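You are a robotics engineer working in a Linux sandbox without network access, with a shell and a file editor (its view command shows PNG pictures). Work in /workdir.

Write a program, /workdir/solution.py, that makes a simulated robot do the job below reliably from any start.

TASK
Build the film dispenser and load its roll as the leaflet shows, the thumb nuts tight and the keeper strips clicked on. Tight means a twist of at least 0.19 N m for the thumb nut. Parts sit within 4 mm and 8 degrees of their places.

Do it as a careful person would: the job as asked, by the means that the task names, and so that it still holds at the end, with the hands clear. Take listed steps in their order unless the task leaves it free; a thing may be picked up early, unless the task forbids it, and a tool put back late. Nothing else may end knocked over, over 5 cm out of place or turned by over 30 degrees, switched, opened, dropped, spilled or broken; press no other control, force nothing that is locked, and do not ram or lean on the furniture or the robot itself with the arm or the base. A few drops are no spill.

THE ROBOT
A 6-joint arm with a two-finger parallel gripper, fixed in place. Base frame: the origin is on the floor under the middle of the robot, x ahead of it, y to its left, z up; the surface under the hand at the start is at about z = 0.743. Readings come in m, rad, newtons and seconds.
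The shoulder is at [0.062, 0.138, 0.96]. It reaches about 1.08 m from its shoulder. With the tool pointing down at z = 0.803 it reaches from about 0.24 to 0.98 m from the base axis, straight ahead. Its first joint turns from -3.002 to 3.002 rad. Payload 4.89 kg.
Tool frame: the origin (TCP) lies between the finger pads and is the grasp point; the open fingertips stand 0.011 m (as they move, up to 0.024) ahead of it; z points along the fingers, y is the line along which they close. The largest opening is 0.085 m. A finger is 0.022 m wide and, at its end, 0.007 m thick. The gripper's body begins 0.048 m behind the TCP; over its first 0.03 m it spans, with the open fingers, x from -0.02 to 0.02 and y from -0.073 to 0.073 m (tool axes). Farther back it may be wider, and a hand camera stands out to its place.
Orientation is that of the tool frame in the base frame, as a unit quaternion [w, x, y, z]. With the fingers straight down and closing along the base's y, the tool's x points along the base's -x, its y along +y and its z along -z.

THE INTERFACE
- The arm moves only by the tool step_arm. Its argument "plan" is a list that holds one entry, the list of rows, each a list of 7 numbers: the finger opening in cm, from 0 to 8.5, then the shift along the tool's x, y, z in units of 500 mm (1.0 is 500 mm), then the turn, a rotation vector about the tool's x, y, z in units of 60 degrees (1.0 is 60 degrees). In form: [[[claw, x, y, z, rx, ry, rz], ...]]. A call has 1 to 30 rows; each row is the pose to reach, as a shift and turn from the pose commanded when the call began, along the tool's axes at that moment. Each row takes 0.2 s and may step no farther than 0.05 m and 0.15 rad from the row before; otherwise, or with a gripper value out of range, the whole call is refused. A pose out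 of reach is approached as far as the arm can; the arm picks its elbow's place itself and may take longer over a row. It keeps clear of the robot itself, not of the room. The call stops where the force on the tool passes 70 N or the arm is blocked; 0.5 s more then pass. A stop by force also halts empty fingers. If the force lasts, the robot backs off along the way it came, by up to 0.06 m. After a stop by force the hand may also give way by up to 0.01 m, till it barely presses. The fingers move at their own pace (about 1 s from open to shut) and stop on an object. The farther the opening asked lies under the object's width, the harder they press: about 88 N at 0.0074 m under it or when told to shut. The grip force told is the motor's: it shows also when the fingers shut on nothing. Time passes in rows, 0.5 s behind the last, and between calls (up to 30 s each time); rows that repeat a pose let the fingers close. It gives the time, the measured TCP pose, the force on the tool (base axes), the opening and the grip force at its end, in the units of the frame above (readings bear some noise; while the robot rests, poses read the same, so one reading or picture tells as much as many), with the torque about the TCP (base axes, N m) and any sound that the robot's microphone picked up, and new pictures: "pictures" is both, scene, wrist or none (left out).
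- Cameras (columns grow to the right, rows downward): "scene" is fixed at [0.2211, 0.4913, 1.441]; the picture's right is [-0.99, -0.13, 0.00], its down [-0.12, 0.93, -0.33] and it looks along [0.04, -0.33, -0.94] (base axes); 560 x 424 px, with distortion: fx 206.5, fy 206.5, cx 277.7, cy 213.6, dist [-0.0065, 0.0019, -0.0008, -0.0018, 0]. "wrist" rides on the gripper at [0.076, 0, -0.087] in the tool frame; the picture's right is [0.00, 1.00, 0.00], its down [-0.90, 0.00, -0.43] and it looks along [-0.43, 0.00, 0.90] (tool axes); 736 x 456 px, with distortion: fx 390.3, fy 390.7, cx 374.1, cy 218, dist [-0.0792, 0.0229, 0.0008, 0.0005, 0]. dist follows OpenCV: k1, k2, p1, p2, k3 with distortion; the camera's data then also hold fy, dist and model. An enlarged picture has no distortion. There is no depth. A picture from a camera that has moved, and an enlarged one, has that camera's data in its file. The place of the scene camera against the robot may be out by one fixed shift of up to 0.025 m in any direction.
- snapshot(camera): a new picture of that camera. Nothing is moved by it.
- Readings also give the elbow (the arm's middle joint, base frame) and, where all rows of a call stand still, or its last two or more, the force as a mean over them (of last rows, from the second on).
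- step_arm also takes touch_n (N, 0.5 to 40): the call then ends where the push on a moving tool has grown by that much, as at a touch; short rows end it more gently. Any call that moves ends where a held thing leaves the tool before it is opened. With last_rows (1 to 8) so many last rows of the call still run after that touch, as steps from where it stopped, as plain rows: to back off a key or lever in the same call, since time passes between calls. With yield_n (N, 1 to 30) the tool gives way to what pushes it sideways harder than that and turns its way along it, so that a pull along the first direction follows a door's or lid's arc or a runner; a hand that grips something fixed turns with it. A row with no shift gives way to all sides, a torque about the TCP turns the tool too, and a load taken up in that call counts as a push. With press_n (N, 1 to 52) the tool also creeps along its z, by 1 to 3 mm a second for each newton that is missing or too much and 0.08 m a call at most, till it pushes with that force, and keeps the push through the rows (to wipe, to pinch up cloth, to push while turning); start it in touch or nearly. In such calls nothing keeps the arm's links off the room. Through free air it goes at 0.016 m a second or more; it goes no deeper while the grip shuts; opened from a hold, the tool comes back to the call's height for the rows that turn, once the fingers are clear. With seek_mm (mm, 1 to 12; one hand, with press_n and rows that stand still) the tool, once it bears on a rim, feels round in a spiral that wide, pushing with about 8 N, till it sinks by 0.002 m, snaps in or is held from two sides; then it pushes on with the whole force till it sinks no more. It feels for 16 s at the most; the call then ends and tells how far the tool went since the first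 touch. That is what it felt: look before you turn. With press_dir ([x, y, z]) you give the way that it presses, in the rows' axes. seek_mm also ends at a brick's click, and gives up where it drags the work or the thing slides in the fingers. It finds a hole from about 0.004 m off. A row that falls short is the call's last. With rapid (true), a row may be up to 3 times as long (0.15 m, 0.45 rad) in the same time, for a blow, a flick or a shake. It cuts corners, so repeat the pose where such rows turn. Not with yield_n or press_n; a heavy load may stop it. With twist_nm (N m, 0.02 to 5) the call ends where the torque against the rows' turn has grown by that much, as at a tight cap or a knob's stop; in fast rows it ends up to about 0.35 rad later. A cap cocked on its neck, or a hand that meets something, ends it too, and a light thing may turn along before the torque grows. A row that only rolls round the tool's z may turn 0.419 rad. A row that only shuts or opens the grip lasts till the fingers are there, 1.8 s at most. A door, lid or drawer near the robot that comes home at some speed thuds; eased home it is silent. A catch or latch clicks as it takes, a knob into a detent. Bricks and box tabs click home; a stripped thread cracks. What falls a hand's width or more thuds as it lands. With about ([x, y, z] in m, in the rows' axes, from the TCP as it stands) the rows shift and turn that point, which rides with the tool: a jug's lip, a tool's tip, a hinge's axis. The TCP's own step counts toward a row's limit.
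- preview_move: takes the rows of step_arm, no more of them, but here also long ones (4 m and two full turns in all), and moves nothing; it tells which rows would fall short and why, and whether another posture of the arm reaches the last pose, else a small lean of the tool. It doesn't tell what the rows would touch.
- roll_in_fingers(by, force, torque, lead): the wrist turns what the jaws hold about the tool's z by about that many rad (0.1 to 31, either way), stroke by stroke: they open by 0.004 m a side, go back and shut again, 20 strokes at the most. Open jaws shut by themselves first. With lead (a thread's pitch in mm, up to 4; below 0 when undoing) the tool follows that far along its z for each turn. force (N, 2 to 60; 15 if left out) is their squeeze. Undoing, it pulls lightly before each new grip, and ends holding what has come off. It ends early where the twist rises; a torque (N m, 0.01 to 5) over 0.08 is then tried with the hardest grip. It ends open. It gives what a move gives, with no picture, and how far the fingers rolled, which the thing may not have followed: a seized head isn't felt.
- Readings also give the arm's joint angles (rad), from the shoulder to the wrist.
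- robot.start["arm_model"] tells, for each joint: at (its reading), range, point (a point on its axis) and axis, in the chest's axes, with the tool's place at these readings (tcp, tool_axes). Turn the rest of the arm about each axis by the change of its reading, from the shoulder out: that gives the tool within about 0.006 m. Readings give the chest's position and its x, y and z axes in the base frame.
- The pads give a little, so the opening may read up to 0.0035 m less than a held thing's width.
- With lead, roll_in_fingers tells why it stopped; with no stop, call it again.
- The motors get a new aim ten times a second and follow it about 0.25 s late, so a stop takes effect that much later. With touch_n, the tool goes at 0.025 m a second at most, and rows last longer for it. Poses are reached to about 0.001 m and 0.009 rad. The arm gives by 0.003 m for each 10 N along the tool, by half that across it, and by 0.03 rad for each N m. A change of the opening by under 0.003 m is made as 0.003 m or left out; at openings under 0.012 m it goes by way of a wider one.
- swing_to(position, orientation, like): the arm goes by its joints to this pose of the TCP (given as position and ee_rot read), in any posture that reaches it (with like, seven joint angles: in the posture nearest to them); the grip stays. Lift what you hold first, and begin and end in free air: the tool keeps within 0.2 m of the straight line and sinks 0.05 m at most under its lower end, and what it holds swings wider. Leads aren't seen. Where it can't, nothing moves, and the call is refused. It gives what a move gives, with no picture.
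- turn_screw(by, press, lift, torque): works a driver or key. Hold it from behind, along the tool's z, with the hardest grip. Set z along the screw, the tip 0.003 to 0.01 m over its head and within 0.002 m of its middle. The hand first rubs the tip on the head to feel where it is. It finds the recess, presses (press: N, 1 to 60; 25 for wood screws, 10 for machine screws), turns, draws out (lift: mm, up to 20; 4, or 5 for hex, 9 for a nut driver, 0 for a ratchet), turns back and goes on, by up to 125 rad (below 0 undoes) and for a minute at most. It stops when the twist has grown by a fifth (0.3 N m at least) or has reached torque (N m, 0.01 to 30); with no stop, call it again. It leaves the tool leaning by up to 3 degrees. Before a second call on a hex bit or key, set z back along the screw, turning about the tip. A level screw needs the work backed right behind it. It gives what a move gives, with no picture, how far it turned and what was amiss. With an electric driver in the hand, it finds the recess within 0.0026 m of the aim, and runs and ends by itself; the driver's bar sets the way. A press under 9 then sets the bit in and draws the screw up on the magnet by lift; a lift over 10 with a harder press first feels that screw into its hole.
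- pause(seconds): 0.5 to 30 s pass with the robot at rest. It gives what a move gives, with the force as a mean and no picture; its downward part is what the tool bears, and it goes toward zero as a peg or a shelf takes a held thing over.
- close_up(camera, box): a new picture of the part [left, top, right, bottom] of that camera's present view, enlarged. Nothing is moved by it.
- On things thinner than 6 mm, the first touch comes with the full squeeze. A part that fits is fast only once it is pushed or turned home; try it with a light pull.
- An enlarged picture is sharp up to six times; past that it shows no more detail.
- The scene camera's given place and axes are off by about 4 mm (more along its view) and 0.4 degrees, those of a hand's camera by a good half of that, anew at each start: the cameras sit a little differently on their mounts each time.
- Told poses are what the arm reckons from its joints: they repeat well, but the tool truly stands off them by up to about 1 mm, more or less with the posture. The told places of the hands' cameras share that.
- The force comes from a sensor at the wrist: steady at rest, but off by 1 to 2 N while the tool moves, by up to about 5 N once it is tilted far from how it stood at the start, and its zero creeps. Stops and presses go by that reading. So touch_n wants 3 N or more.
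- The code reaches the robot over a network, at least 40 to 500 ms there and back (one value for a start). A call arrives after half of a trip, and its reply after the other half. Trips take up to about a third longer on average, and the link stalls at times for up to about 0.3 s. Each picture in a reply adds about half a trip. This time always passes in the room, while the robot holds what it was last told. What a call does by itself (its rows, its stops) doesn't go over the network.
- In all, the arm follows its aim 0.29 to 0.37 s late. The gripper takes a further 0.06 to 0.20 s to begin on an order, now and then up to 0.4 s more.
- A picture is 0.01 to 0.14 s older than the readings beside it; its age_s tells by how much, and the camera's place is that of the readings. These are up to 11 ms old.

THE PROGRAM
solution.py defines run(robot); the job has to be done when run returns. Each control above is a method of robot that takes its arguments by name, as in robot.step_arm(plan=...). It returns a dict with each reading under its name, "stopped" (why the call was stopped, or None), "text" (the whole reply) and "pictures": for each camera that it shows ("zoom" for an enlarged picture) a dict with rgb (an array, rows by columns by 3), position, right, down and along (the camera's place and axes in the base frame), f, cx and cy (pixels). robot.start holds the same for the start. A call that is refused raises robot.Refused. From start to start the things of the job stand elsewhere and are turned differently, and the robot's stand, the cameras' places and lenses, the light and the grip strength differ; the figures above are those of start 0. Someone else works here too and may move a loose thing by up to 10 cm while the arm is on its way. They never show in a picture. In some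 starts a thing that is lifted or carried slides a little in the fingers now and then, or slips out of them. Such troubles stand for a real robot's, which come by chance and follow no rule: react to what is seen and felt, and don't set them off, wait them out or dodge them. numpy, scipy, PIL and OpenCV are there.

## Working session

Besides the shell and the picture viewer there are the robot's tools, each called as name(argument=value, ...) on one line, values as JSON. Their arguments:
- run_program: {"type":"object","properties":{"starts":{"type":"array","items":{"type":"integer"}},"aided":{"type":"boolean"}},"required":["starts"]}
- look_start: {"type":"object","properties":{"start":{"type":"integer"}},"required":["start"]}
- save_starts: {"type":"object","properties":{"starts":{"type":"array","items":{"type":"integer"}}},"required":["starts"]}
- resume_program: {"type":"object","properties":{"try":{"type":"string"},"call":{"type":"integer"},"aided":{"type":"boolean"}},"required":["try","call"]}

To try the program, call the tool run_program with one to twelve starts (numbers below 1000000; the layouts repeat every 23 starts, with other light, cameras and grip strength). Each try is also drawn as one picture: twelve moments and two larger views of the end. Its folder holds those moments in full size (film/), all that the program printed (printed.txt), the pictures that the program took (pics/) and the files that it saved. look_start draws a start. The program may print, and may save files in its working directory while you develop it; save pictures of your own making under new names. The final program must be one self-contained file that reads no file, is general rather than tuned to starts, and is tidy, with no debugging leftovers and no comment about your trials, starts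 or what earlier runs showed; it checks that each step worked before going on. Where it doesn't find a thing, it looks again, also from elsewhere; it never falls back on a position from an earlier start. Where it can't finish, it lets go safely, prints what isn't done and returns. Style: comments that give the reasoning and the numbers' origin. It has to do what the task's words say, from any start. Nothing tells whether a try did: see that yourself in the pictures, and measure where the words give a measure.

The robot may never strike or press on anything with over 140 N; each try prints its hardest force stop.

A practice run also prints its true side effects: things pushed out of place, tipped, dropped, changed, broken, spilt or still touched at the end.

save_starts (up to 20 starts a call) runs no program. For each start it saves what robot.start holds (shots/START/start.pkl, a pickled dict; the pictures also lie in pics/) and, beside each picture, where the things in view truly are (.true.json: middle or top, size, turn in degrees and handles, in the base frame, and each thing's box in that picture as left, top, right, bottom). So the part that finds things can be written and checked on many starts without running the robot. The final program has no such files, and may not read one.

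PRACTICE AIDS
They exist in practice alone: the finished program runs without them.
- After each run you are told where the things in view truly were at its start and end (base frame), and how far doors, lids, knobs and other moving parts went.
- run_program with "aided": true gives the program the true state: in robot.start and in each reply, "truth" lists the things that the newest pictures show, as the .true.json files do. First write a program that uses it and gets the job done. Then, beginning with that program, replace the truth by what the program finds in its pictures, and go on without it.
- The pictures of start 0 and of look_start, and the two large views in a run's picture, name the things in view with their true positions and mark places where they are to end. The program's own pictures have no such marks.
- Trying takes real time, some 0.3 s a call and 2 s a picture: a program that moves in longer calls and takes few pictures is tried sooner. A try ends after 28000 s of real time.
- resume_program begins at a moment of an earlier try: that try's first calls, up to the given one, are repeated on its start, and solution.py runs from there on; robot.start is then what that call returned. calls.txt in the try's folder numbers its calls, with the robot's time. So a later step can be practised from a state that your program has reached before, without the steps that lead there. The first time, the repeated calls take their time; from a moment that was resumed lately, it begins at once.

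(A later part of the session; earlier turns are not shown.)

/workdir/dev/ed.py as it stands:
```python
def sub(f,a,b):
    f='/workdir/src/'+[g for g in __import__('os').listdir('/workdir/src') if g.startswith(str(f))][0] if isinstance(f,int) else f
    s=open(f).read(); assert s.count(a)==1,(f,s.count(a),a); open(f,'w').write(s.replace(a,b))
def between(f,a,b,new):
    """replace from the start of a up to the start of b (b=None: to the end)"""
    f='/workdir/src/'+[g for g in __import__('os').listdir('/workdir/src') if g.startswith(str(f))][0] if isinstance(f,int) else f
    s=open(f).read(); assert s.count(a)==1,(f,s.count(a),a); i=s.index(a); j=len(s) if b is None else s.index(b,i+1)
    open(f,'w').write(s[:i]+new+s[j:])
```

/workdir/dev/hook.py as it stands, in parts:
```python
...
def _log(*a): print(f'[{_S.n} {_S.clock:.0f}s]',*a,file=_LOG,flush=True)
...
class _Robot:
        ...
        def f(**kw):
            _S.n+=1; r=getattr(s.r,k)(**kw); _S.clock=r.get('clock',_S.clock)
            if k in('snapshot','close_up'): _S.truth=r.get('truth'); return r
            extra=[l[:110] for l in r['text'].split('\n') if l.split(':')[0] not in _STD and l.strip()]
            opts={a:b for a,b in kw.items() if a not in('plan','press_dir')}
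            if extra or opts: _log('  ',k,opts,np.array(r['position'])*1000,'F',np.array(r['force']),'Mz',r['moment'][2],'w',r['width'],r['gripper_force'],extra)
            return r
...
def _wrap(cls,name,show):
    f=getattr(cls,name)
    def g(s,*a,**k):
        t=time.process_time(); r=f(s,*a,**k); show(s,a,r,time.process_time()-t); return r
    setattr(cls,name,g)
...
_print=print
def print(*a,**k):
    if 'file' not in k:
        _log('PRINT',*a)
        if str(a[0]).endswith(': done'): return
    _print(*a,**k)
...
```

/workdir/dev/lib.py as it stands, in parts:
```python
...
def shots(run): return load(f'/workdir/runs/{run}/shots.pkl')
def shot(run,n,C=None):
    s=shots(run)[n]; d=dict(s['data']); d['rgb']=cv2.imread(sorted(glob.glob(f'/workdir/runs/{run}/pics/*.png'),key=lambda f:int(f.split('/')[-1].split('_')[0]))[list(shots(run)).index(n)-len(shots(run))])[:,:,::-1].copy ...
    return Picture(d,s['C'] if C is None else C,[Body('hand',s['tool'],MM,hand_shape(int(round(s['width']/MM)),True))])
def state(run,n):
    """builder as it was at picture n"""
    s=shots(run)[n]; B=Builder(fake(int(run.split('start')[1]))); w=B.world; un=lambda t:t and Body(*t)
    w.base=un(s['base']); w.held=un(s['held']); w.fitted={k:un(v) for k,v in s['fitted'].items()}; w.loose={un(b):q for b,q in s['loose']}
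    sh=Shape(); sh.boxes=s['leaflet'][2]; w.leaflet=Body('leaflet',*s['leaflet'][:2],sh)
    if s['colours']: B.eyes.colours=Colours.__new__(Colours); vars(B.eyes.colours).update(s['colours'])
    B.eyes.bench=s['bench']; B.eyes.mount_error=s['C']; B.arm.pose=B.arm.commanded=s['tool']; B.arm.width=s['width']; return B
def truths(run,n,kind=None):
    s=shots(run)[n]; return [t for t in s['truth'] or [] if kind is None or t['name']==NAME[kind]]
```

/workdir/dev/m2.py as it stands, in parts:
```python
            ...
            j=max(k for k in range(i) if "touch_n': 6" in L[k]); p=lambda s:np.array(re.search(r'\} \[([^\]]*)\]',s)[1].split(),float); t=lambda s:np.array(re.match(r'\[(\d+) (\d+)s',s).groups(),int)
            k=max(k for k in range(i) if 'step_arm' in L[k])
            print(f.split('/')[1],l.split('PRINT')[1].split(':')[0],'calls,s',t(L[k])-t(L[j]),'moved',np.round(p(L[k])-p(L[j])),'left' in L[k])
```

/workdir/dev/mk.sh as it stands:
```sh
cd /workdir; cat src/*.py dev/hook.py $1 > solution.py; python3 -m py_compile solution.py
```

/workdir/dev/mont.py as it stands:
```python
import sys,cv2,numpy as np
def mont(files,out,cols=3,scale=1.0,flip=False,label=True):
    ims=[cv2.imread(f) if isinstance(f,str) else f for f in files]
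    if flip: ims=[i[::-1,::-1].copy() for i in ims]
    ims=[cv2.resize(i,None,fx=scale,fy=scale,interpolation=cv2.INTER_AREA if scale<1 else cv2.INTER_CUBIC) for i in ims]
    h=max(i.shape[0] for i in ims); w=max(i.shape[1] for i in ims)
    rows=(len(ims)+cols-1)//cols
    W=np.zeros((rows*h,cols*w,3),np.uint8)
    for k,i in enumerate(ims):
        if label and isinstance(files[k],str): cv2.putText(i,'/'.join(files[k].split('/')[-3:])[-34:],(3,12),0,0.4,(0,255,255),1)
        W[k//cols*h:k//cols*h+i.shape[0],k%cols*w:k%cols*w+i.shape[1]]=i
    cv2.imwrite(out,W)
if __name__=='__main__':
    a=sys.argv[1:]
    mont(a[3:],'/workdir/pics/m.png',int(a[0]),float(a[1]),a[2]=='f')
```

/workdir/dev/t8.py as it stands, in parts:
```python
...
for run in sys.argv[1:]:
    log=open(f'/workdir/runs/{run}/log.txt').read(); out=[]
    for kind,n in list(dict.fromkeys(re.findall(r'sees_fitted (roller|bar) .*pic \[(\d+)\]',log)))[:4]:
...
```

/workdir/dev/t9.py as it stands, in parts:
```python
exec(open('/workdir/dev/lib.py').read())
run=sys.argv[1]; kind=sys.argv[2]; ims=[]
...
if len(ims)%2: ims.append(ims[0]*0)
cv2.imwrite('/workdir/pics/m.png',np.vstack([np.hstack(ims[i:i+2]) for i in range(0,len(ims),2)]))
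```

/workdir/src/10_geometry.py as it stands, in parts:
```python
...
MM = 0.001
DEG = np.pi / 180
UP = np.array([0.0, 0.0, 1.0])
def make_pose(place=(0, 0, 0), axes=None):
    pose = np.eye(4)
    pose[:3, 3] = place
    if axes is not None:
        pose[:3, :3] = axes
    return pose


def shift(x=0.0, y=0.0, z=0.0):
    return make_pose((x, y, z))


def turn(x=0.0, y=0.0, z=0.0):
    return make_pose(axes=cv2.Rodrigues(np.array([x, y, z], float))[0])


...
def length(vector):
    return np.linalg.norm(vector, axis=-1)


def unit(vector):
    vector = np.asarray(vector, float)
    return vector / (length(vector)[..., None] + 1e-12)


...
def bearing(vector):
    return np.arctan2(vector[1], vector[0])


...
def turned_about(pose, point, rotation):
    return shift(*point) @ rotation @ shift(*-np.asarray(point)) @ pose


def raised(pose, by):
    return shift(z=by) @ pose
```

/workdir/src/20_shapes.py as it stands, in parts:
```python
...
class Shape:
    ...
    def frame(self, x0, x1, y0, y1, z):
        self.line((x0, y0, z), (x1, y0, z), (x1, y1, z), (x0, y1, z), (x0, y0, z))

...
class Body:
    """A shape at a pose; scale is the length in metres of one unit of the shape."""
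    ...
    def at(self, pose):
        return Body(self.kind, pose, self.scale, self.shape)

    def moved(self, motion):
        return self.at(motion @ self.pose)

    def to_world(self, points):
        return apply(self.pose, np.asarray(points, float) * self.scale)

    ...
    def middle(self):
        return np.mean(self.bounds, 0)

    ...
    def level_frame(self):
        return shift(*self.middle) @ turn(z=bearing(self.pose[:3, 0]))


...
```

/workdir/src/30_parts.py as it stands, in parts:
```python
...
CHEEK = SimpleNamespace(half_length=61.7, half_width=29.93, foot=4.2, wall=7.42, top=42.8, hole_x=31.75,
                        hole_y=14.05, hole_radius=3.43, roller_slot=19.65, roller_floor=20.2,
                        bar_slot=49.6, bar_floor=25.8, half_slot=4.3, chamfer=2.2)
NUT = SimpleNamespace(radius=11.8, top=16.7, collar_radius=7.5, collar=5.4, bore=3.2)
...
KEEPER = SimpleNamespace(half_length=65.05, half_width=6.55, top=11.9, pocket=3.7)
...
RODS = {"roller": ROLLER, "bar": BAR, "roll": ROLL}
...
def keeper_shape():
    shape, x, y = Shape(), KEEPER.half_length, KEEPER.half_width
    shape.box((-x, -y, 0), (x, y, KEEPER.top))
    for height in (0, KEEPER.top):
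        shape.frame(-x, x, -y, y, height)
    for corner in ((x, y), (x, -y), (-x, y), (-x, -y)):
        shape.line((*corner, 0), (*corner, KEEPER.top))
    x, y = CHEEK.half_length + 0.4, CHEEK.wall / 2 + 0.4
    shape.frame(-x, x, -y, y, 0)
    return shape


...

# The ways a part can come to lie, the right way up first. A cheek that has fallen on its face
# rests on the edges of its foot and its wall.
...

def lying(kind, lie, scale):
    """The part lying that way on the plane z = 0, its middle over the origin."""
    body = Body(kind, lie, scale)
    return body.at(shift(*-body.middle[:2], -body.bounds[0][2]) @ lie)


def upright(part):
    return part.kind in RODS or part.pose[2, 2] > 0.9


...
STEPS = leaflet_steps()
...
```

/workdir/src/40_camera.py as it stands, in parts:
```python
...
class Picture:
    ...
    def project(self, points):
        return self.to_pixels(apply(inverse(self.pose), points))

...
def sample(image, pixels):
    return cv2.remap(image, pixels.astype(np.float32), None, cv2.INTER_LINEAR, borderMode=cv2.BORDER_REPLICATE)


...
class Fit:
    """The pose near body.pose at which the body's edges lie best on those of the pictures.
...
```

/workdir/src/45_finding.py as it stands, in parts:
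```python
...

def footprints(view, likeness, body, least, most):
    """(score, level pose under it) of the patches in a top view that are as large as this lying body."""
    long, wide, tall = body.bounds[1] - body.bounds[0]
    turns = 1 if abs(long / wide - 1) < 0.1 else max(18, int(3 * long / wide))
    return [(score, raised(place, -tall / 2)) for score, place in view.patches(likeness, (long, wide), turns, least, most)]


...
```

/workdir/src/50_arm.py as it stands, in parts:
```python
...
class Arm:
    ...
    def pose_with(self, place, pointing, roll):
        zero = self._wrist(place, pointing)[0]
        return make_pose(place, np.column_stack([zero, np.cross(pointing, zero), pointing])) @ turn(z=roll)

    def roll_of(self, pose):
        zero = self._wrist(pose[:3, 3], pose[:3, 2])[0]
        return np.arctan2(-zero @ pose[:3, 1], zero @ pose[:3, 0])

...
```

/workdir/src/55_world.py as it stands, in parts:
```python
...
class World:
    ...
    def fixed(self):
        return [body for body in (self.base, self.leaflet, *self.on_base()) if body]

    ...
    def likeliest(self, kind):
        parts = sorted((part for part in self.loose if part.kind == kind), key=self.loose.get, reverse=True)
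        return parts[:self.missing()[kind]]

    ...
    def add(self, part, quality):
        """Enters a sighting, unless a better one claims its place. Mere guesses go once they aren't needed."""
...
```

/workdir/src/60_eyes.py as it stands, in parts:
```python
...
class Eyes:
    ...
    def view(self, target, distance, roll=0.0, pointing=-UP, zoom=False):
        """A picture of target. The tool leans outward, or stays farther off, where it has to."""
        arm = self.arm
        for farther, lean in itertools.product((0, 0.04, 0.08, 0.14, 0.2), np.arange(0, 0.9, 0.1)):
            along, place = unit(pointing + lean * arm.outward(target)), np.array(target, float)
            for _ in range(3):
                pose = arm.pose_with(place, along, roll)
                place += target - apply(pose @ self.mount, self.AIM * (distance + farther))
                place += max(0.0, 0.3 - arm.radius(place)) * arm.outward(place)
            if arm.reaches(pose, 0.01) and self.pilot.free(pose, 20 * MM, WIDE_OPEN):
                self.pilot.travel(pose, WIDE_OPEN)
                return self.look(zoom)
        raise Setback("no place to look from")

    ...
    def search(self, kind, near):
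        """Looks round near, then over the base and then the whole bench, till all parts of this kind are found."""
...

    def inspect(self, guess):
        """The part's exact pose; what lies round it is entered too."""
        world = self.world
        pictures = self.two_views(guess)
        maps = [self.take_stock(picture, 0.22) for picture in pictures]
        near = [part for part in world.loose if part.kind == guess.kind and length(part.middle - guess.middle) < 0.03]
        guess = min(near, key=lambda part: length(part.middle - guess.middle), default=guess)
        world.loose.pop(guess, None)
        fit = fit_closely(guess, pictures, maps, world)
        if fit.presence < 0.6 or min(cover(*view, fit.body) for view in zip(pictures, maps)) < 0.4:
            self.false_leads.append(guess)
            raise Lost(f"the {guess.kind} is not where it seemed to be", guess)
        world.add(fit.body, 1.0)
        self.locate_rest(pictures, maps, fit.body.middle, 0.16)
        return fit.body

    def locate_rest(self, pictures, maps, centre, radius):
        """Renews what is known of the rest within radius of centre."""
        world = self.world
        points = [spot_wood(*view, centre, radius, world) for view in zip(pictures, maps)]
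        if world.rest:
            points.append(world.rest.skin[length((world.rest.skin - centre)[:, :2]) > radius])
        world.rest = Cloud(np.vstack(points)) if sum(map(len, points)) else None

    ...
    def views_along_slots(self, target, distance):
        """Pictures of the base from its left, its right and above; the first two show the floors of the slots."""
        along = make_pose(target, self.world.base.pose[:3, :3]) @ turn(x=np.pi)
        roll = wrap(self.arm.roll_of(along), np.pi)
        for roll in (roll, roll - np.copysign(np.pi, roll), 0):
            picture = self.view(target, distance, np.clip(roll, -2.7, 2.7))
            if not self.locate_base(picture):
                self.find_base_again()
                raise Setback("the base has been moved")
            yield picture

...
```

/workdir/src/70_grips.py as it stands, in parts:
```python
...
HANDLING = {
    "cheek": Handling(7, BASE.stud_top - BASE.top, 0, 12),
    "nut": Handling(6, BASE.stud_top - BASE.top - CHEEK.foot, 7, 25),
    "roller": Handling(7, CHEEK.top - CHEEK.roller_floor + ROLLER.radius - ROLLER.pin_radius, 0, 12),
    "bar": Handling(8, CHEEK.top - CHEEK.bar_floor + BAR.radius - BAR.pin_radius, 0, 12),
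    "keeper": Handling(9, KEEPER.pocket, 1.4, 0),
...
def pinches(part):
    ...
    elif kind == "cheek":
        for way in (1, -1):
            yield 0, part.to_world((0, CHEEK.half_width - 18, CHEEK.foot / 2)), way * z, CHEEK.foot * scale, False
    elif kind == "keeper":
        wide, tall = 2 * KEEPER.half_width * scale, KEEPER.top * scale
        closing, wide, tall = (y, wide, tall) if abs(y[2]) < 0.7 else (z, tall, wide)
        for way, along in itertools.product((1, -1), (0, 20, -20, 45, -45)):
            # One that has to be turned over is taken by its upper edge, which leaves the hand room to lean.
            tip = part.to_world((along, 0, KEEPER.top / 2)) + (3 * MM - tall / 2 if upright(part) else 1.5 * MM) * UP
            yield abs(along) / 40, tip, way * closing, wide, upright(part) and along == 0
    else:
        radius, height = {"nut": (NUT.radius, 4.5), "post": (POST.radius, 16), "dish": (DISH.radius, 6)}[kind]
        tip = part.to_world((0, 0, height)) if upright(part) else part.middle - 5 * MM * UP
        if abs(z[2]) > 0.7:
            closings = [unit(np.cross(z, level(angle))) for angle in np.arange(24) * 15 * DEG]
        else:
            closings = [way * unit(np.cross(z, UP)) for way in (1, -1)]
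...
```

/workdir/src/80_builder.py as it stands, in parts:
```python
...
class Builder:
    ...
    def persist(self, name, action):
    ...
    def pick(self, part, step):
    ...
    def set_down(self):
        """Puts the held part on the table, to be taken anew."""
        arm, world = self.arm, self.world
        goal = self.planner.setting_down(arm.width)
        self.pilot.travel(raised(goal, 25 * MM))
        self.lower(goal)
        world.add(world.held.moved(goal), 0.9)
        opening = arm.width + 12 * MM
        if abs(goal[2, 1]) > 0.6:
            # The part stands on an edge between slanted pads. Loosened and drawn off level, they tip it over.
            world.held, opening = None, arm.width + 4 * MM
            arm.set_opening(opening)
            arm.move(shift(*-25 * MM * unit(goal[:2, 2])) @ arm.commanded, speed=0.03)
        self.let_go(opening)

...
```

```bash
cd /workdir; grep -E "TILT|WIDTH|lower|touch_n|OBL" runs/032_start1/log.txt | sed -E "s/step_arm //; s/\[[^[]*'heard/ HEARD/; s/\['stopped in row [0-9]+: the force on the tool changed.*/TOUCH/; s/\[\[.*//" | cut -c1-130 | head -24; tail -5 runs/032_start3/log.txt | cut -c1-150;  tail -5 runs/032_start8/log.txt | cut -c1-150; cat > dev/t10.py <<'E'
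exec(open('/workdir/dev/lib.py').read())
import re
ims=[]
for run in sys.argv[2:]:
    for n,pose in re.findall(r'OBL (\d+) (.*)',open(f'/workdir/runs/{run}/log.txt').read())[:int(sys.argv[1])]:
        p=shot(run,int(n)); b=Body('keeper',np.array(eval(pose)),shots(run)[int(n)]['base'][2]); c=p.project(b.middle); e=p.project(b.middle+0.08*b.pose[:3,0])-c
        e=e if e[0]>0 else -e
        M=cv2.getRotationMatrix2D(tuple(c),bearing(e)/DEG,320/length(e)); M[:,2]+=np.array([320,65])-c
        im=cv2.warpAffine(p.rgb[:,:,::-1].copy(),M,(640,130)); cv2.putText(im,'%s %.0f'%(n,np.arcsin(unit(p.eye-b.middle)@b.level_frame[:3,1])/DEG),(2,12),0,.45,(0,255,255)); ims.append(im)
cv2.imwrite('/workdir/pics/m.png',np.vstack([np.hstack(ims[i:i+2]) for i in range(0,len(ims),2)]))
E
python3 dev/t10.py 6 032_start0 032_start1 032_start2
```

```text
[48 66s]    {'touch_n': 4} [598.2 331.8 767.4] F [-0.4  0.3  2.1] Mz 0.02 w 0.0 65.1 TOUCH
[58 103s] OBL 58 
[62 111s] OBL 62 
[69 122s]    {'touch_n': 6} [367.2 292.3 765.8] F [ 0.4 -0.5  1.8] Mz 0.01 w 0.0303 0.0 []
[75 129s] WIDTH 0.04 0
[79 143s]    {'touch_n': 4.5} [228.  632.9 760.9] F [1.3 0.2 3. ] Mz -0.03 w 0.0141 83.3 TOUCH
[79 143s]  lower short -0.3
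[83 148s] TILT 45
[92 164s] OBL 92 
[95 172s] OBL 95 
[102 183s]    {'touch_n': 6} [239.9 626.3 765.2] F [-0.2  0.4  1. ] Mz 0.01 w 0.0311 0.1 []
[105 187s] WIDTH -0.76 90
[108 196s]    {'touch_n': 4.5} [231.6 680.8 759.3] F [ 0.1 -3.1  2.8] Mz -0.25 w 0.0129 64.4 TOUCH
[108 196s]  lower short -1.1
[112 201s] TILT 42
[121 218s] OBL 121 
[124 225s] OBL 124 
[128 233s]    {'touch_n': 6} [214.7 671.8 765.8] F [-0.8  0.   1.7] Mz 0.01 w 0.0303 0.1 []
[134 240s] WIDTH 0.04 180
[136 245s]    {'touch_n': 4.5} [230.6 682.  761.2] F [ 0.2 -2.6  2.6] Mz -0.26 w 0.0141 85.7 TOUCH
[136 245s]  lower short 0.0
[140 251s] TILT 45
[149 266s] OBL 149 
[152 273s] OBL 152 
[59 98s] OBL 59 [[-0.7829, -0.62215, 0.0, 0.53004], [0.62215, -0.7829, 0.0, 0.29603], [0.0, 0.0, 1.0, 0.7423], [0.0, 0.0, 0.0, 1.0]]
[62 105s] OBL 62 [[-0.7829, -0.62215, 0.0, 0.53004], [0.62215, -0.7829, 0.0, 0.29603], [0.0, 0.0, 1.0, 0.7423], [0.0, 0.0, 0.0, 1.0]]
[62 105s]  grip keeper [530.  296.  749.8] r 0.56 cost 4.1 fits 0 lean 0 roll 1.0 open+18 t 0.0
[69 116s]    step_arm {'touch_n': 6} [530.3 297.  779. ] F [-0.2 -0.1  1. ] Mz 0.0 w 0.0308 0.4 ['stopped in row 1: the force on the tool changed by a
[70 117s] PRINT Not done: left cheek, right cheek, rear left nut, front left nut, rear right nut, front right nut, rear roller, front roller, rear bar
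[88 162s] OBL 88 [[-0.50749, 0.0, -0.86166, 0.20117], [-0.86166, -0.0, 0.50749, 0.71613], [0.0, 1.0, 0.0, 0.74905], [0.0, 0.0, 0.0, 1.0]]
[91 169s] OBL 91 [[-0.50749, 0.0, -0.86166, 0.20117], [-0.86166, -0.0, 0.50749, 0.71613], [0.0, 1.0, 0.0, 0.74905], [0.0, 0.0, 0.0, 1.0]]
[91 169s]  grip keeper [195.6 719.4 749.1] r 0.73 cost 4.0 fits 0 lean 0 roll 0.2 open+18 t 0.0
[95 177s]    step_arm {'touch_n': 6} [195.9 719.9 775.3] F [-0.1 -0.1  0.3] Mz 0.0 w 0.0308 0.0 []
[102 186s] PRINT Not done: left cheek, right cheek, rear left nut, front left nut, rear right nut, front right nut, rear roller, front roller, rear ba
```

View /workdir/pics/m.png

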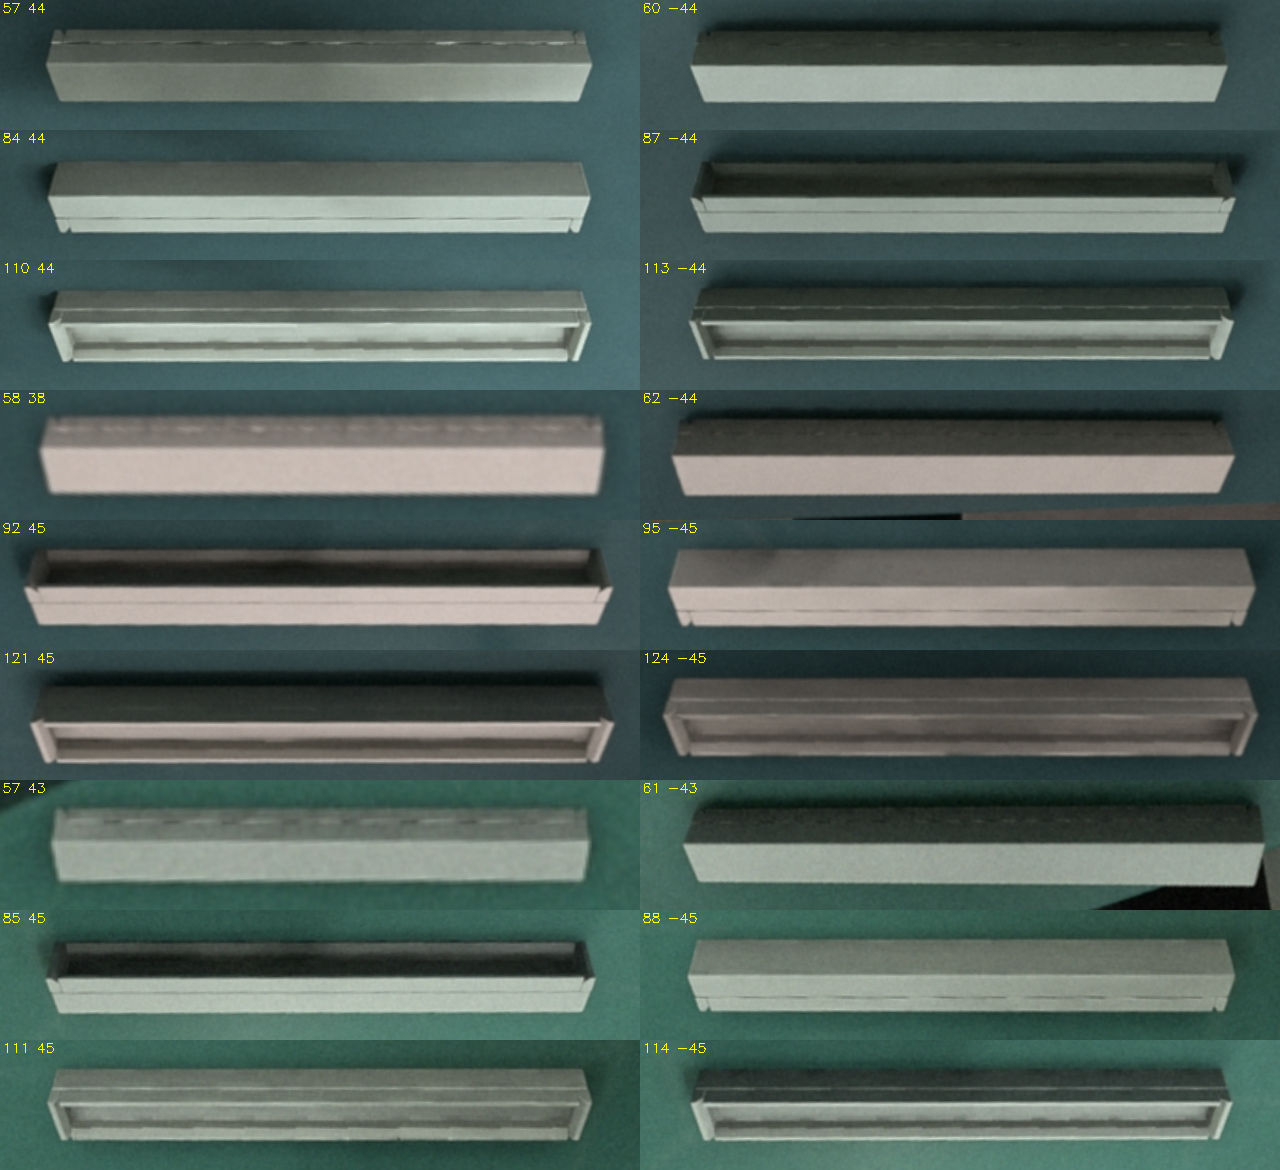

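```bash
cd /workdir; cat > dev/t11.py <<'E'
exec(open('/workdir/dev/lib.py').read())
import re
def uneven(keeper,pictures):
    picture=max(pictures,key=lambda p:-unit(p.eye-keeper.place)@keeper.pose[:3,2])
    grid=[[(x,y,0) for x in np.arange(-55,56,2)] for y in np.arange(-4.5,5,0.5)]
    shade=np.log(sample(picture.rgb,picture.project(keeper.to_world(grid))).mean((1,2))+25)
    return np.ptp(np.percentile(shade,(15,85)))
for run in sys.argv[1:]:
    L=re.findall(r'OBL (\d+) (.*)',open(f'/workdir/runs/{run}/log.txt').read()); T=re.findall(r'tilt (\d+) seen (\d+)',open(f'/workdir/runs/{run}/printed.txt').read())
    for (n,pose),(m,_),t in zip(L[::2],L[1::2],T):
        ps=[shot(run,int(n)),shot(run,int(m))]; B=state(run,int(n)); b=Body('keeper',np.array(eval(pose)),B.world.base.scale)
        place=raised(b.level_frame,B.world.table-b.middle[2])
        fits=[Fit(lying('keeper',turn(x=k*np.pi/2),b.scale).moved(place),ps,(MM,1.5*MM,1*MM,0,0,0.01),(),place) for k in range(4)]
        print(run[4:],t,' '.join('%.2f/%.3f'%(f.support,uneven(f.body,ps)) for f in fits))
E
python3 dev/t11.py 032_start0 032_start1 032_start2 032_start4 032_start8 032_start3
```

```text
start0 ('0', '0') 0.97/0.124 0.71/0.069 0.62/0.023 0.62/0.129
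start0 ('90', '90') 0.95/0.074 0.68/0.077 0.59/0.016 0.63/0.275
start0 ('180', '180') 0.97/0.175 0.77/0.174 0.68/0.543 0.79/0.195
start0 ('180', '180') 0.97/0.178 0.79/0.171 0.69/0.537 0.84/0.189
start0 ('180', '180') 0.97/0.201 0.73/0.166 0.70/0.403 0.75/0.166
start0 ('180', '0') 0.95/0.193 0.79/0.201 0.60/0.455 0.68/0.141
start1 ('0', '0') 0.98/0.125 0.66/0.065 0.61/0.002 0.55/0.117
start1 ('90', '90') 0.95/0.529 0.58/0.660 0.60/0.017 0.59/0.060
start1 ('180', '90') 0.98/0.128 0.86/0.126 0.67/0.308 0.70/0.099
start1 ('180', '90') 0.97/0.117 0.81/0.123 0.65/0.312 0.75/0.094
start1 ('180', '0') 0.97/0.144 0.73/0.118 0.65/0.312 0.80/0.138
start1 ('180', '0') 0.98/0.109 0.88/0.109 0.65/0.320 0.76/0.102
start2 ('0', '0') 0.98/0.122 0.69/0.066 0.61/0.004 0.60/0.124
start2 ('90', '90') 0.96/0.500 0.69/0.616 0.65/0.011 0.65/0.056
start2 ('180', '0') 0.98/0.160 0.81/0.090 0.64/0.371 0.82/0.206
start2 ('180', '100') 0.98/0.157 0.80/0.091 0.63/0.361 0.83/0.212
start2 ('180', '90') 0.98/0.101 0.81/0.095 0.64/0.475 0.86/0.215
start2 ('180', '90') 0.99/0.099 0.85/0.227 0.64/0.370 0.80/0.092
start4 ('0', '0') 0.97/0.134 0.66/0.100 0.65/0.062 0.67/0.150
start4 ('90', '90') 0.83/0.211 0.72/0.086 0.51/0.017 0.70/0.288
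start8 ('0', '0') 0.96/0.093 0.69/0.101 0.62/0.003 0.66/0.137
start8 ('90', '90') 0.95/0.495 0.66/0.669 0.60/0.010 0.66/0.042
start3 ('0', '0') 0.97/0.144 0.56/0.076 0.67/0.201 0.58/0.136
```

```bash
cd /workdir; cat > dev/t11.py <<'E'
exec(open('/workdir/dev/lib.py').read())
import re
rows=[];D=[]
for run in sys.argv[1:]:
    L=re.findall(r'OBL (\d+) (.*)',open(f'/workdir/runs/{run}/log.txt').read()); T=re.findall(r'tilt (\d+) seen (\d+)',open(f'/workdir/runs/{run}/printed.txt').read())
    for (n,pose),(m,_),t in list(zip(L[::2],L[1::2],T))[:3]:
        ps=[shot(run,int(n)),shot(run,int(m))]; B=state(run,int(n)); b=Body('keeper',np.array(eval(pose)),B.world.base.scale)
        place=raised(b.level_frame,B.world.table-b.middle[2]); row=[]
        for k in (1,2,3):
            keeper=lying('keeper',turn(x=k*np.pi/2),b.scale).moved(place)
            for picture in ps:
                if -unit(picture.eye-keeper.place)@keeper.pose[:3,2]<0.1 and (k==2 or picture is not max(ps,key=lambda p:-unit(p.eye-keeper.place)@keeper.pose[:3,2])): continue
                grid=[[(x,y,0) for x in np.r_[np.arange(-67,-47,0.15),np.arange(47,67,0.15)]] for y in np.arange(-7,7,0.25)]
                f=sample(picture.rgb,picture.project(keeper.to_world(grid))).astype(float); f=np.clip(f/np.median(f)*110,0,255).astype(np.uint8); row.append(cv2.copyMakeBorder(f[:,:,::-1],2,2,4,4,0))
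        rows.append(np.hstack(row[:4]))
cv2.imwrite('/workdir/pics/m.png',np.vstack(rows))
E
python3 dev/t11.py 032_start0 032_start1 032_start2 032_start4 032_start8 032_start3
```

```text
(no output)
```

View /workdir/pics/m.png

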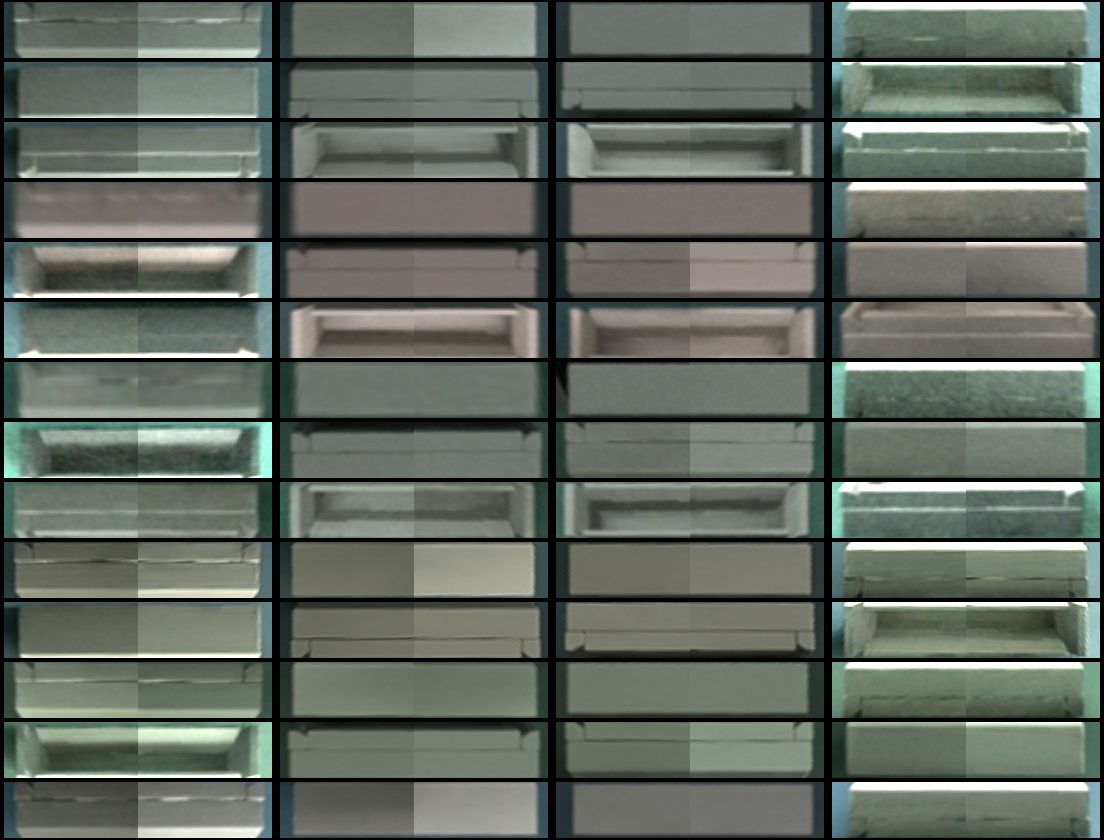

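```bash
cd /workdir; cat > dev/t11.py <<'E'
exec(open('/workdir/dev/lib.py').read())
import re
def uneven(keeper,pictures):
    picture=max(pictures,key=lambda p:-unit(p.eye-keeper.place)@keeper.pose[:3,2]); out=[]
    for end in(-1,1):
        grid=[[(end*x,y,0) for x in np.arange(56,63.6,0.25)] for y in np.arange(-3.5,3.6,0.25)]
        shade=np.log(cv2.medianBlur(sample(picture.rgb,picture.project(keeper.to_world(grid))),7).mean(2)+10)
        out.append(shade.std())
    return '%.3f,%.3f'%tuple(sorted(out))
for run in sys.argv[1:]:
    L=re.findall(r'OBL (\d+) (.*)',open(f'/workdir/runs/{run}/log.txt').read()); T=re.findall(r'tilt (\d+) seen (\d+)',open(f'/workdir/runs/{run}/printed.txt').read())
    for (n,pose),(m,_),t in zip(L[::2],L[1::2],T):
        ps=[shot(run,int(n)),shot(run,int(m))]; B=state(run,int(n)); b=Body('keeper',np.array(eval(pose)),B.world.base.scale)
        place=raised(b.level_frame,B.world.table-b.middle[2])
        b=Fit(lying('keeper',turn(),b.scale).moved(place),ps,(MM,1.5*MM,1*MM,0,0,0.01),(),place).body
        c=b.to_world((0,0,KEEPER.top/2))
        print(run[4:],t,'  '.join(uneven(b.at(turned_about(b.pose,c,turn(*b.pose[:3,0]*k*np.pi/2))),ps) for k in (1,2,3)))
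E
python3 dev/t11.py 032_start0 032_start1 032_start2 032_start4 032_start8 032_start3
```

```text
start0 ('0', '0') 0.054,0.065  0.019,0.024  0.055,0.064
start0 ('90', '90') 0.024,0.031  0.023,0.035  0.130,0.152
start0 ('180', '180') 0.077,0.082  0.207,0.255  0.080,0.086
start0 ('180', '180') 0.076,0.076  0.212,0.258  0.095,0.097
start0 ('180', '180') 0.091,0.095  0.209,0.221  0.064,0.078
start0 ('180', '0') 0.069,0.116  0.206,0.220  0.066,0.077
start1 ('0', '0') 0.033,0.042  0.004,0.005  0.050,0.066
start1 ('90', '90') 0.252,0.273  0.027,0.032  0.016,0.038
start1 ('180', '90') 0.047,0.068  0.146,0.182  0.053,0.078
start1 ('180', '90') 0.046,0.048  0.146,0.160  0.048,0.060
start1 ('180', '0') 0.033,0.068  0.150,0.167  0.054,0.071
start1 ('180', '0') 0.052,0.063  0.154,0.159  0.037,0.053
start2 ('0', '0') 0.037,0.039  0.009,0.011  0.057,0.070
start2 ('90', '90') 0.248,0.272  0.017,0.022  0.017,0.026
start2 ('180', '0') 0.061,0.065  0.148,0.151  0.121,0.122
start2 ('180', '100') 0.050,0.078  0.131,0.158  0.109,0.119
start2 ('180', '90') 0.054,0.071  0.226,0.233  0.115,0.129
start2 ('180', '90') 0.113,0.121  0.229,0.243  0.058,0.066
start4 ('0', '0') 0.044,0.048  0.026,0.027  0.076,0.085
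start4 ('90', '90') 0.029,0.035  0.026,0.044  0.153,0.162
start8 ('0', '0') 0.044,0.051  0.004,0.005  0.068,0.106
start8 ('90', '90') 0.257,0.278  0.017,0.017  0.016,0.018
start3 ('0', '0') 0.038,0.043  0.030,0.074  0.051,0.080
```

```bash
cd /workdir; cat > /tmp/e.py <<'E'
exec(open('/workdir/dev/ed.py').read())
sub(30,'''    x, y = CHEEK.half_length + 0.4, CHEEK.wall / 2 + 0.4
    shape.frame(-x, x, -y, y, 0)
''','')
between(30,'# The ways a part can come to lie','def lying','''# The ways a part can come to lie, the right way up first. A cheek may rest on the edges of its
# foot and its wall, a nut on those of its collar and its knurl. A keeper's lies all look alike from above.
TENT = np.pi + np.arctan2(CHEEK.top - CHEEK.foot, 2 * CHEEK.half_width - CHEEK.wall)
ASKEW = np.arctan2(NUT.collar, NUT.radius - NUT.collar_radius)
LIES = {kind: [turn(x=tilt) for tilt in (0, *tilts)] for kind, tilts in {
    "cheek": (np.pi / 2, TENT), "nut": (ASKEW, np.pi / 2, np.pi), "post": (np.pi / 2,), "dish": (np.pi / 2, np.pi),
    **dict.fromkeys(("keeper", *RODS), ())}.items()}


''')
sub(45,'def footprints(','''def pocket_down(keeper, pictures):
    """The keeper, turned about its length so that its pocket is on the face where the pictures show one.

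    Near the ends, the brightness of that face varies by over 10 % more than that of the opposite
    face; two plain faces differ by 3 % at most. If no face shows a pocket, it is underneath."""
    def unevenness(body):
        picture = min(pictures, key=lambda picture: unit(picture.eye - body.place) @ body.pose[:3, 2])
        patch = np.dstack(np.meshgrid(np.arange(56, 63.6, 0.25), np.arange(-3.5, 3.6, 0.25), 0))
        ends = [sample(picture.rgb, picture.project(body.to_world(side * patch))) for side in (-1, 1)]
        return min(np.log(cv2.medianBlur(end, 7).mean(2) + 10).std() for end in ends)

    turns = [turned_about(keeper.pose, keeper.middle, turn(*keeper.pose[:3, 0] * k * np.pi / 2)) for k in range(4)]
    over, one, other, under = sorted(map(keeper.at, turns), key=lambda body: body.pose[2, 2])
    lead = unevenness(one) - unevenness(other)
    return max((unevenness(over), over), (lead, one), (-lead, other), (0.07, under), key=lambda entry: entry[0])[1]


def footprints(''')
sub(60,'''    def inspect(self, guess):''','''    def side_views(self, part):
        """Enlarged pictures of a long part's two flanks, from about 45 degrees."""
        for side in np.outer((1, -1), part.level_frame[:3, 1]):
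            # The camera is turned to the outside, where its own tilt adds to that of the tool.
            pointing, y = unit(-UP - 0.55 * side), np.cross(side, UP)
            roll = self.arm.roll_of(make_pose(part.middle, np.column_stack([np.cross(y, pointing), y, pointing])))
            yield self.view(part.middle, 0.21, roll, pointing, zoom=True)

    def inspect(self, guess):''')
sub(60,'''        world.add(fit.body, 1.0)
        self.locate_rest(pictures, maps, fit.body.middle, 0.16)
        return fit.body
''','''        part = fit.body
        if part.kind == "keeper":
            sides, spread = list(self.side_views(part)), (MM, MM, MM, 0.05, 0.005, 0.01)
            part = pocket_down(Fit(part, sides, spread, world.fixed(), part.level_frame).body, sides)
            part = Fit(part, sides, spread, world.fixed(), part.level_frame).body
        world.add(part, 1.0)
        self.locate_rest(pictures, maps, part.middle, 0.16)
        return part
''')
sub(60,'pose = arm.pose_with(place, along, roll)','pose = arm.pose_with(place, along, np.clip(roll, -2.7, 2.7))')
sub(60,'self.view(target, distance, np.clip(roll, -2.7, 2.7))','self.view(target, distance, roll)')
E
python3 /tmp/e.py; grep -n "post" src/45_finding.py src/70_grips.py | head; cat > dev/t11.py <<'E'
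exec(open('/workdir/dev/lib.py').read())
import re
for run in sys.argv[1:]:
    L=re.findall(r'OBL (\d+) (.*)',open(f'/workdir/runs/{run}/log.txt').read()); T=re.findall(r'tilt (\d+) seen (\d+)',open(f'/workdir/runs/{run}/printed.txt').read())
    for (n,pose),(m,_),t in zip(L[::2],L[1::2],T):
        ps=[shot(run,int(n)),shot(run,int(m))]; B=state(run,int(n)); b=Body('keeper',np.array(eval(pose)),B.world.base.scale)
        place=raised(b.level_frame,B.world.table-b.middle[2]); part=lying('keeper',turn(),b.scale).moved(place); spread=(MM, MM, MM, 0.05, 0.005, 0.01)
        tc=min(truths(run,int(n),'keeper'),key=lambda t:length(part.middle-t['centre']))['centre']; e0=(part.middle-tc)*1000
        part = pocket_down(Fit(part, ps, spread, (), part.level_frame).body, ps); f=Fit(part, ps, spread, (), part.level_frame); part=f.body
        print(run[4:],t,'%.1f'%(np.arccos(part.pose[2,2])/DEG),'%.2f'%f.support,e0.round(1),((part.middle-tc)*1000).round(1))
E
python3 dev/t11.py 032_start0 032_start1 032_start2 032_start4 032_start8 032_start3
```

```text
src/45_finding.py:97:    post (0.15, -0.8), the wooden rest (0.2, -0.4), the film CREAM and the other parts GREY.
src/45_finding.py:132:                "post": ramp(blue, -0.2, -0.4) * ramp(np.abs(red - 0.1), 0.35, 0.25),
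src/70_grips.py:17:    "post": Handling(8, BASE.socket_top - BASE.top, 2, 25),
src/70_grips.py:56:        radius, height = {"nut": (NUT.radius, 4.5), "post": (POST.radius, 16), "dish": (DISH.radius, 6)}[kind]
start0 ('0', '0') 1.1 0.98 [ 0.3 -0.  -0.1] [ 0.2 -0.1  0.1]
start0 ('90', '90') 90.7 0.83 [ 0.2 -0.2 -0.1] [ 0.4 -0.4  0.7]
start0 ('180', '180') 179.9 0.96 [-0.3 -0.7 -0.1] [-0.2 -0.3  0.5]
start0 ('180', '180') 179.9 0.97 [-0.2  0.  -0.1] [0.2 0.1 0.5]
start0 ('180', '180') 179.9 0.97 [-0.6  0.1 -0.1] [-0.2  0.3  0.3]
start0 ('180', '0') 179.3 0.94 [-0.  -0.5 -0.1] [ 0.1 -0.6  0.4]
start1 ('0', '0') 0.7 0.98 [-0.2  0.5 -0. ] [-0.6  0.3 -0.1]
start1 ('90', '90') 90.3 0.79 [-1.  -0.1 -0. ] [-0.8 -0.1  0.4]
start1 ('180', '90') 179.8 0.98 [-0.4  1.  -0. ] [-1.4  0.2  0.2]
start1 ('180', '90') 179.9 0.97 [ 0.3  0.8 -0. ] [-0.8  0.1  0. ]
start1 ('180', '0') 179.9 0.97 [-0.6  0.3 -0. ] [-0.6  0.   0.2]
start1 ('180', '0') 179.8 0.98 [-1.3  0.2 -0. ] [-1.6 -0.   0. ]
start2 ('0', '0') 0.6 0.98 [-0.   0.4  0.2] [-0.2  0.2  0.4]
start2 ('90', '90') 91.4 0.95 [ 0.3  0.5 -0.8] [ 0.2  0.5 -0.3]
start2 ('180', '0') 179.7 0.98 [ 0.3 -0.1  0.2] [ 0.2 -0.5  0.6]
start2 ('180', '100') 179.6 0.98 [-0.2  0.7  0.2] [-0.   0.4  0.6]
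start2 ('180', '90') 179.7 0.98 [-1.3  0.1  0.2] [-0.7 -0.   0.5]
start2 ('180', '90') 179.7 0.99 [-0.2  0.2  0.2] [-0.   0.2  0.3]
start4 ('0', '0') 1.0 0.97 [0.3 0.3 0.8] [0.3 0.1 0.9]
start4 ('90', '90') 91.3 0.91 [-0.  -0.3 -0.2] [-0.  -0.2  0.1]
start8 ('0', '0') 1.3 0.96 [-0.1  1.3 -0.6] [-0.3  1.1 -0.2]
start8 ('90', '90') 91.1 0.86 [-1.4  0.4 -1.6] [-1.1  0.3 -1. ]
start3 ('0', '0') 0.7 0.97 [1.  0.  0.1] [0.6 0.  0.1]
```

```bash
cd /workdir; cat > /tmp/e.py <<'E'
exec(open('/workdir/dev/ed.py').read())
between(45,'def pocket_down(','def footprints(','''def pocket_down(keeper, pictures):
    """The keeper, turned about its length so that its pocket is on the face where the pictures show one.

    Near the ends, the brightness of that face varies by over 10 % more than that of the opposite
    face; two plain faces differ by 3 % at most. If no face shows a pocket, it is underneath."""
    def turned(body, quarters):
        return body.at(turned_about(body.pose, body.middle, turn(*body.pose[:3, 0] * quarters * np.pi / 2)))

    def unevenness(quarters):
        body = turned(seen, quarters)
        picture = min(pictures, key=lambda picture: unit(picture.eye - body.place) @ body.pose[:3, 2])
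        patch = np.dstack(np.meshgrid(np.arange(56, 63.6, 0.25), np.arange(-3.5, 3.6, 0.25), 0))
        ends = [sample(picture.rgb, picture.project(body.to_world(side * patch))) for side in (-1, 1)]
        return min(np.log(cv2.medianBlur(end, 7).mean(2) + 10).std() for end in ends)

    seen = Fit(keeper, pictures, (MM, MM, MM, 0.05, 0.005, 0.01), frame=keeper.level_frame).body
    over, one, other, under = sorted(range(4), key=lambda quarters: turned(keeper, quarters).pose[2, 2])
    lead = unevenness(one) - unevenness(other)
    return turned(keeper, max((unevenness(over), over), (lead, one), (-lead, other), (0.07, under))[1])


''')
between(60,'''        part = fit.body
        if part.kind == "keeper":''','        world.add(part, 1.0)','''        part = pocket_down(fit.body, list(self.side_views(fit.body))) if guess.kind == "keeper" else fit.body
''')
sub(80,'world.held, opening = None, arm.width + 4 * MM','world.held, opening = None, arm.width + LOOSE')
sub(70,'(3 * MM - tall / 2 if upright(part) else 1.5 * MM)','(3 * MM - tall / 2 if upright(part) else EDGE)')
E
python3 /tmp/e.py; cat > dev/ktest.py <<'E'

LOOSE,EDGE=2*MM,0.5*MM
_wrap(Arm,'set_opening',lambda s,a,r,t:_log(' open %.1f -> %.1f'%(a[0]*1000,s.width*1000),s.reply['gripper_force'],s.place*1000,s.force))
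def _build(s):
    global LOOSE,EDGE
    s.persist("looking round", s.eyes.set_up); w,arm,eyes=s.world,s.arm,s.eyes
    step=[t for t in STEPS if t.kind=='keeper'][0]; part=w.likeliest('keeper')[0]; rng=np.random.default_rng(int(w.base.place[0]*1e6)); out=[]; force=True
    for k in range(14):
        try:
            part=eyes.inspect(part)
            t=min((t for sh in list(_S.shots.values())[-4:] for t in sh['truth'] or [] if t['name']=='keeper strip'),key=lambda t:length(part.middle-t['centre']))
            seen=np.arccos(part.pose[2,2].clip(-1,1))/DEG; out.append(str(t['tilt'])+('' if abs(seen-t['tilt'])<20 else '(seen %.0f)'%seen))
            if seen>150: force=False
            if seen<30: force=True
            if force:
                x=part.level_frame[:3,0]
                if seen>30 and np.cross(x,UP)@part.pose[:3,2]>0: x=-x
                w.loose.pop(part); part=lying('keeper',turn(x=np.pi/2),part.scale).moved(shift(*part.middle[:2],w.table-0.6*MM)@turn(z=bearing(x))); w.add(part,1.0)
            LOOSE,EDGE=rng.choice([1.5,2.5])*MM,rng.choice([0.5,2])*MM; sq=rng.choice([4,9]); HANDLING['keeper']=HANDLING['keeper']._replace(squeeze=sq)
            out.append('f' if force else '[%.1f %.1f %d]'%(LOOSE*1000,EDGE*1000,sq))
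            s.pick(part,step); before=set(w.loose); s.set_down()
            part=(set(w.loose)-before).pop(); _log('TILT %.0f'%(np.arccos(part.pose[2,2])/DEG))
        except Setback as e:
            out.append(str(e)); w.held=None; eyes.search('keeper',part.middle); part=min(w.likeliest('keeper'),key=lambda p:length(p.middle-part.middle))
    _print(' '.join(out)); s.done=STEPS
Builder.build=_build
E
sh dev/mk.sh dev/ktest.py
```

```text
(no output)
```

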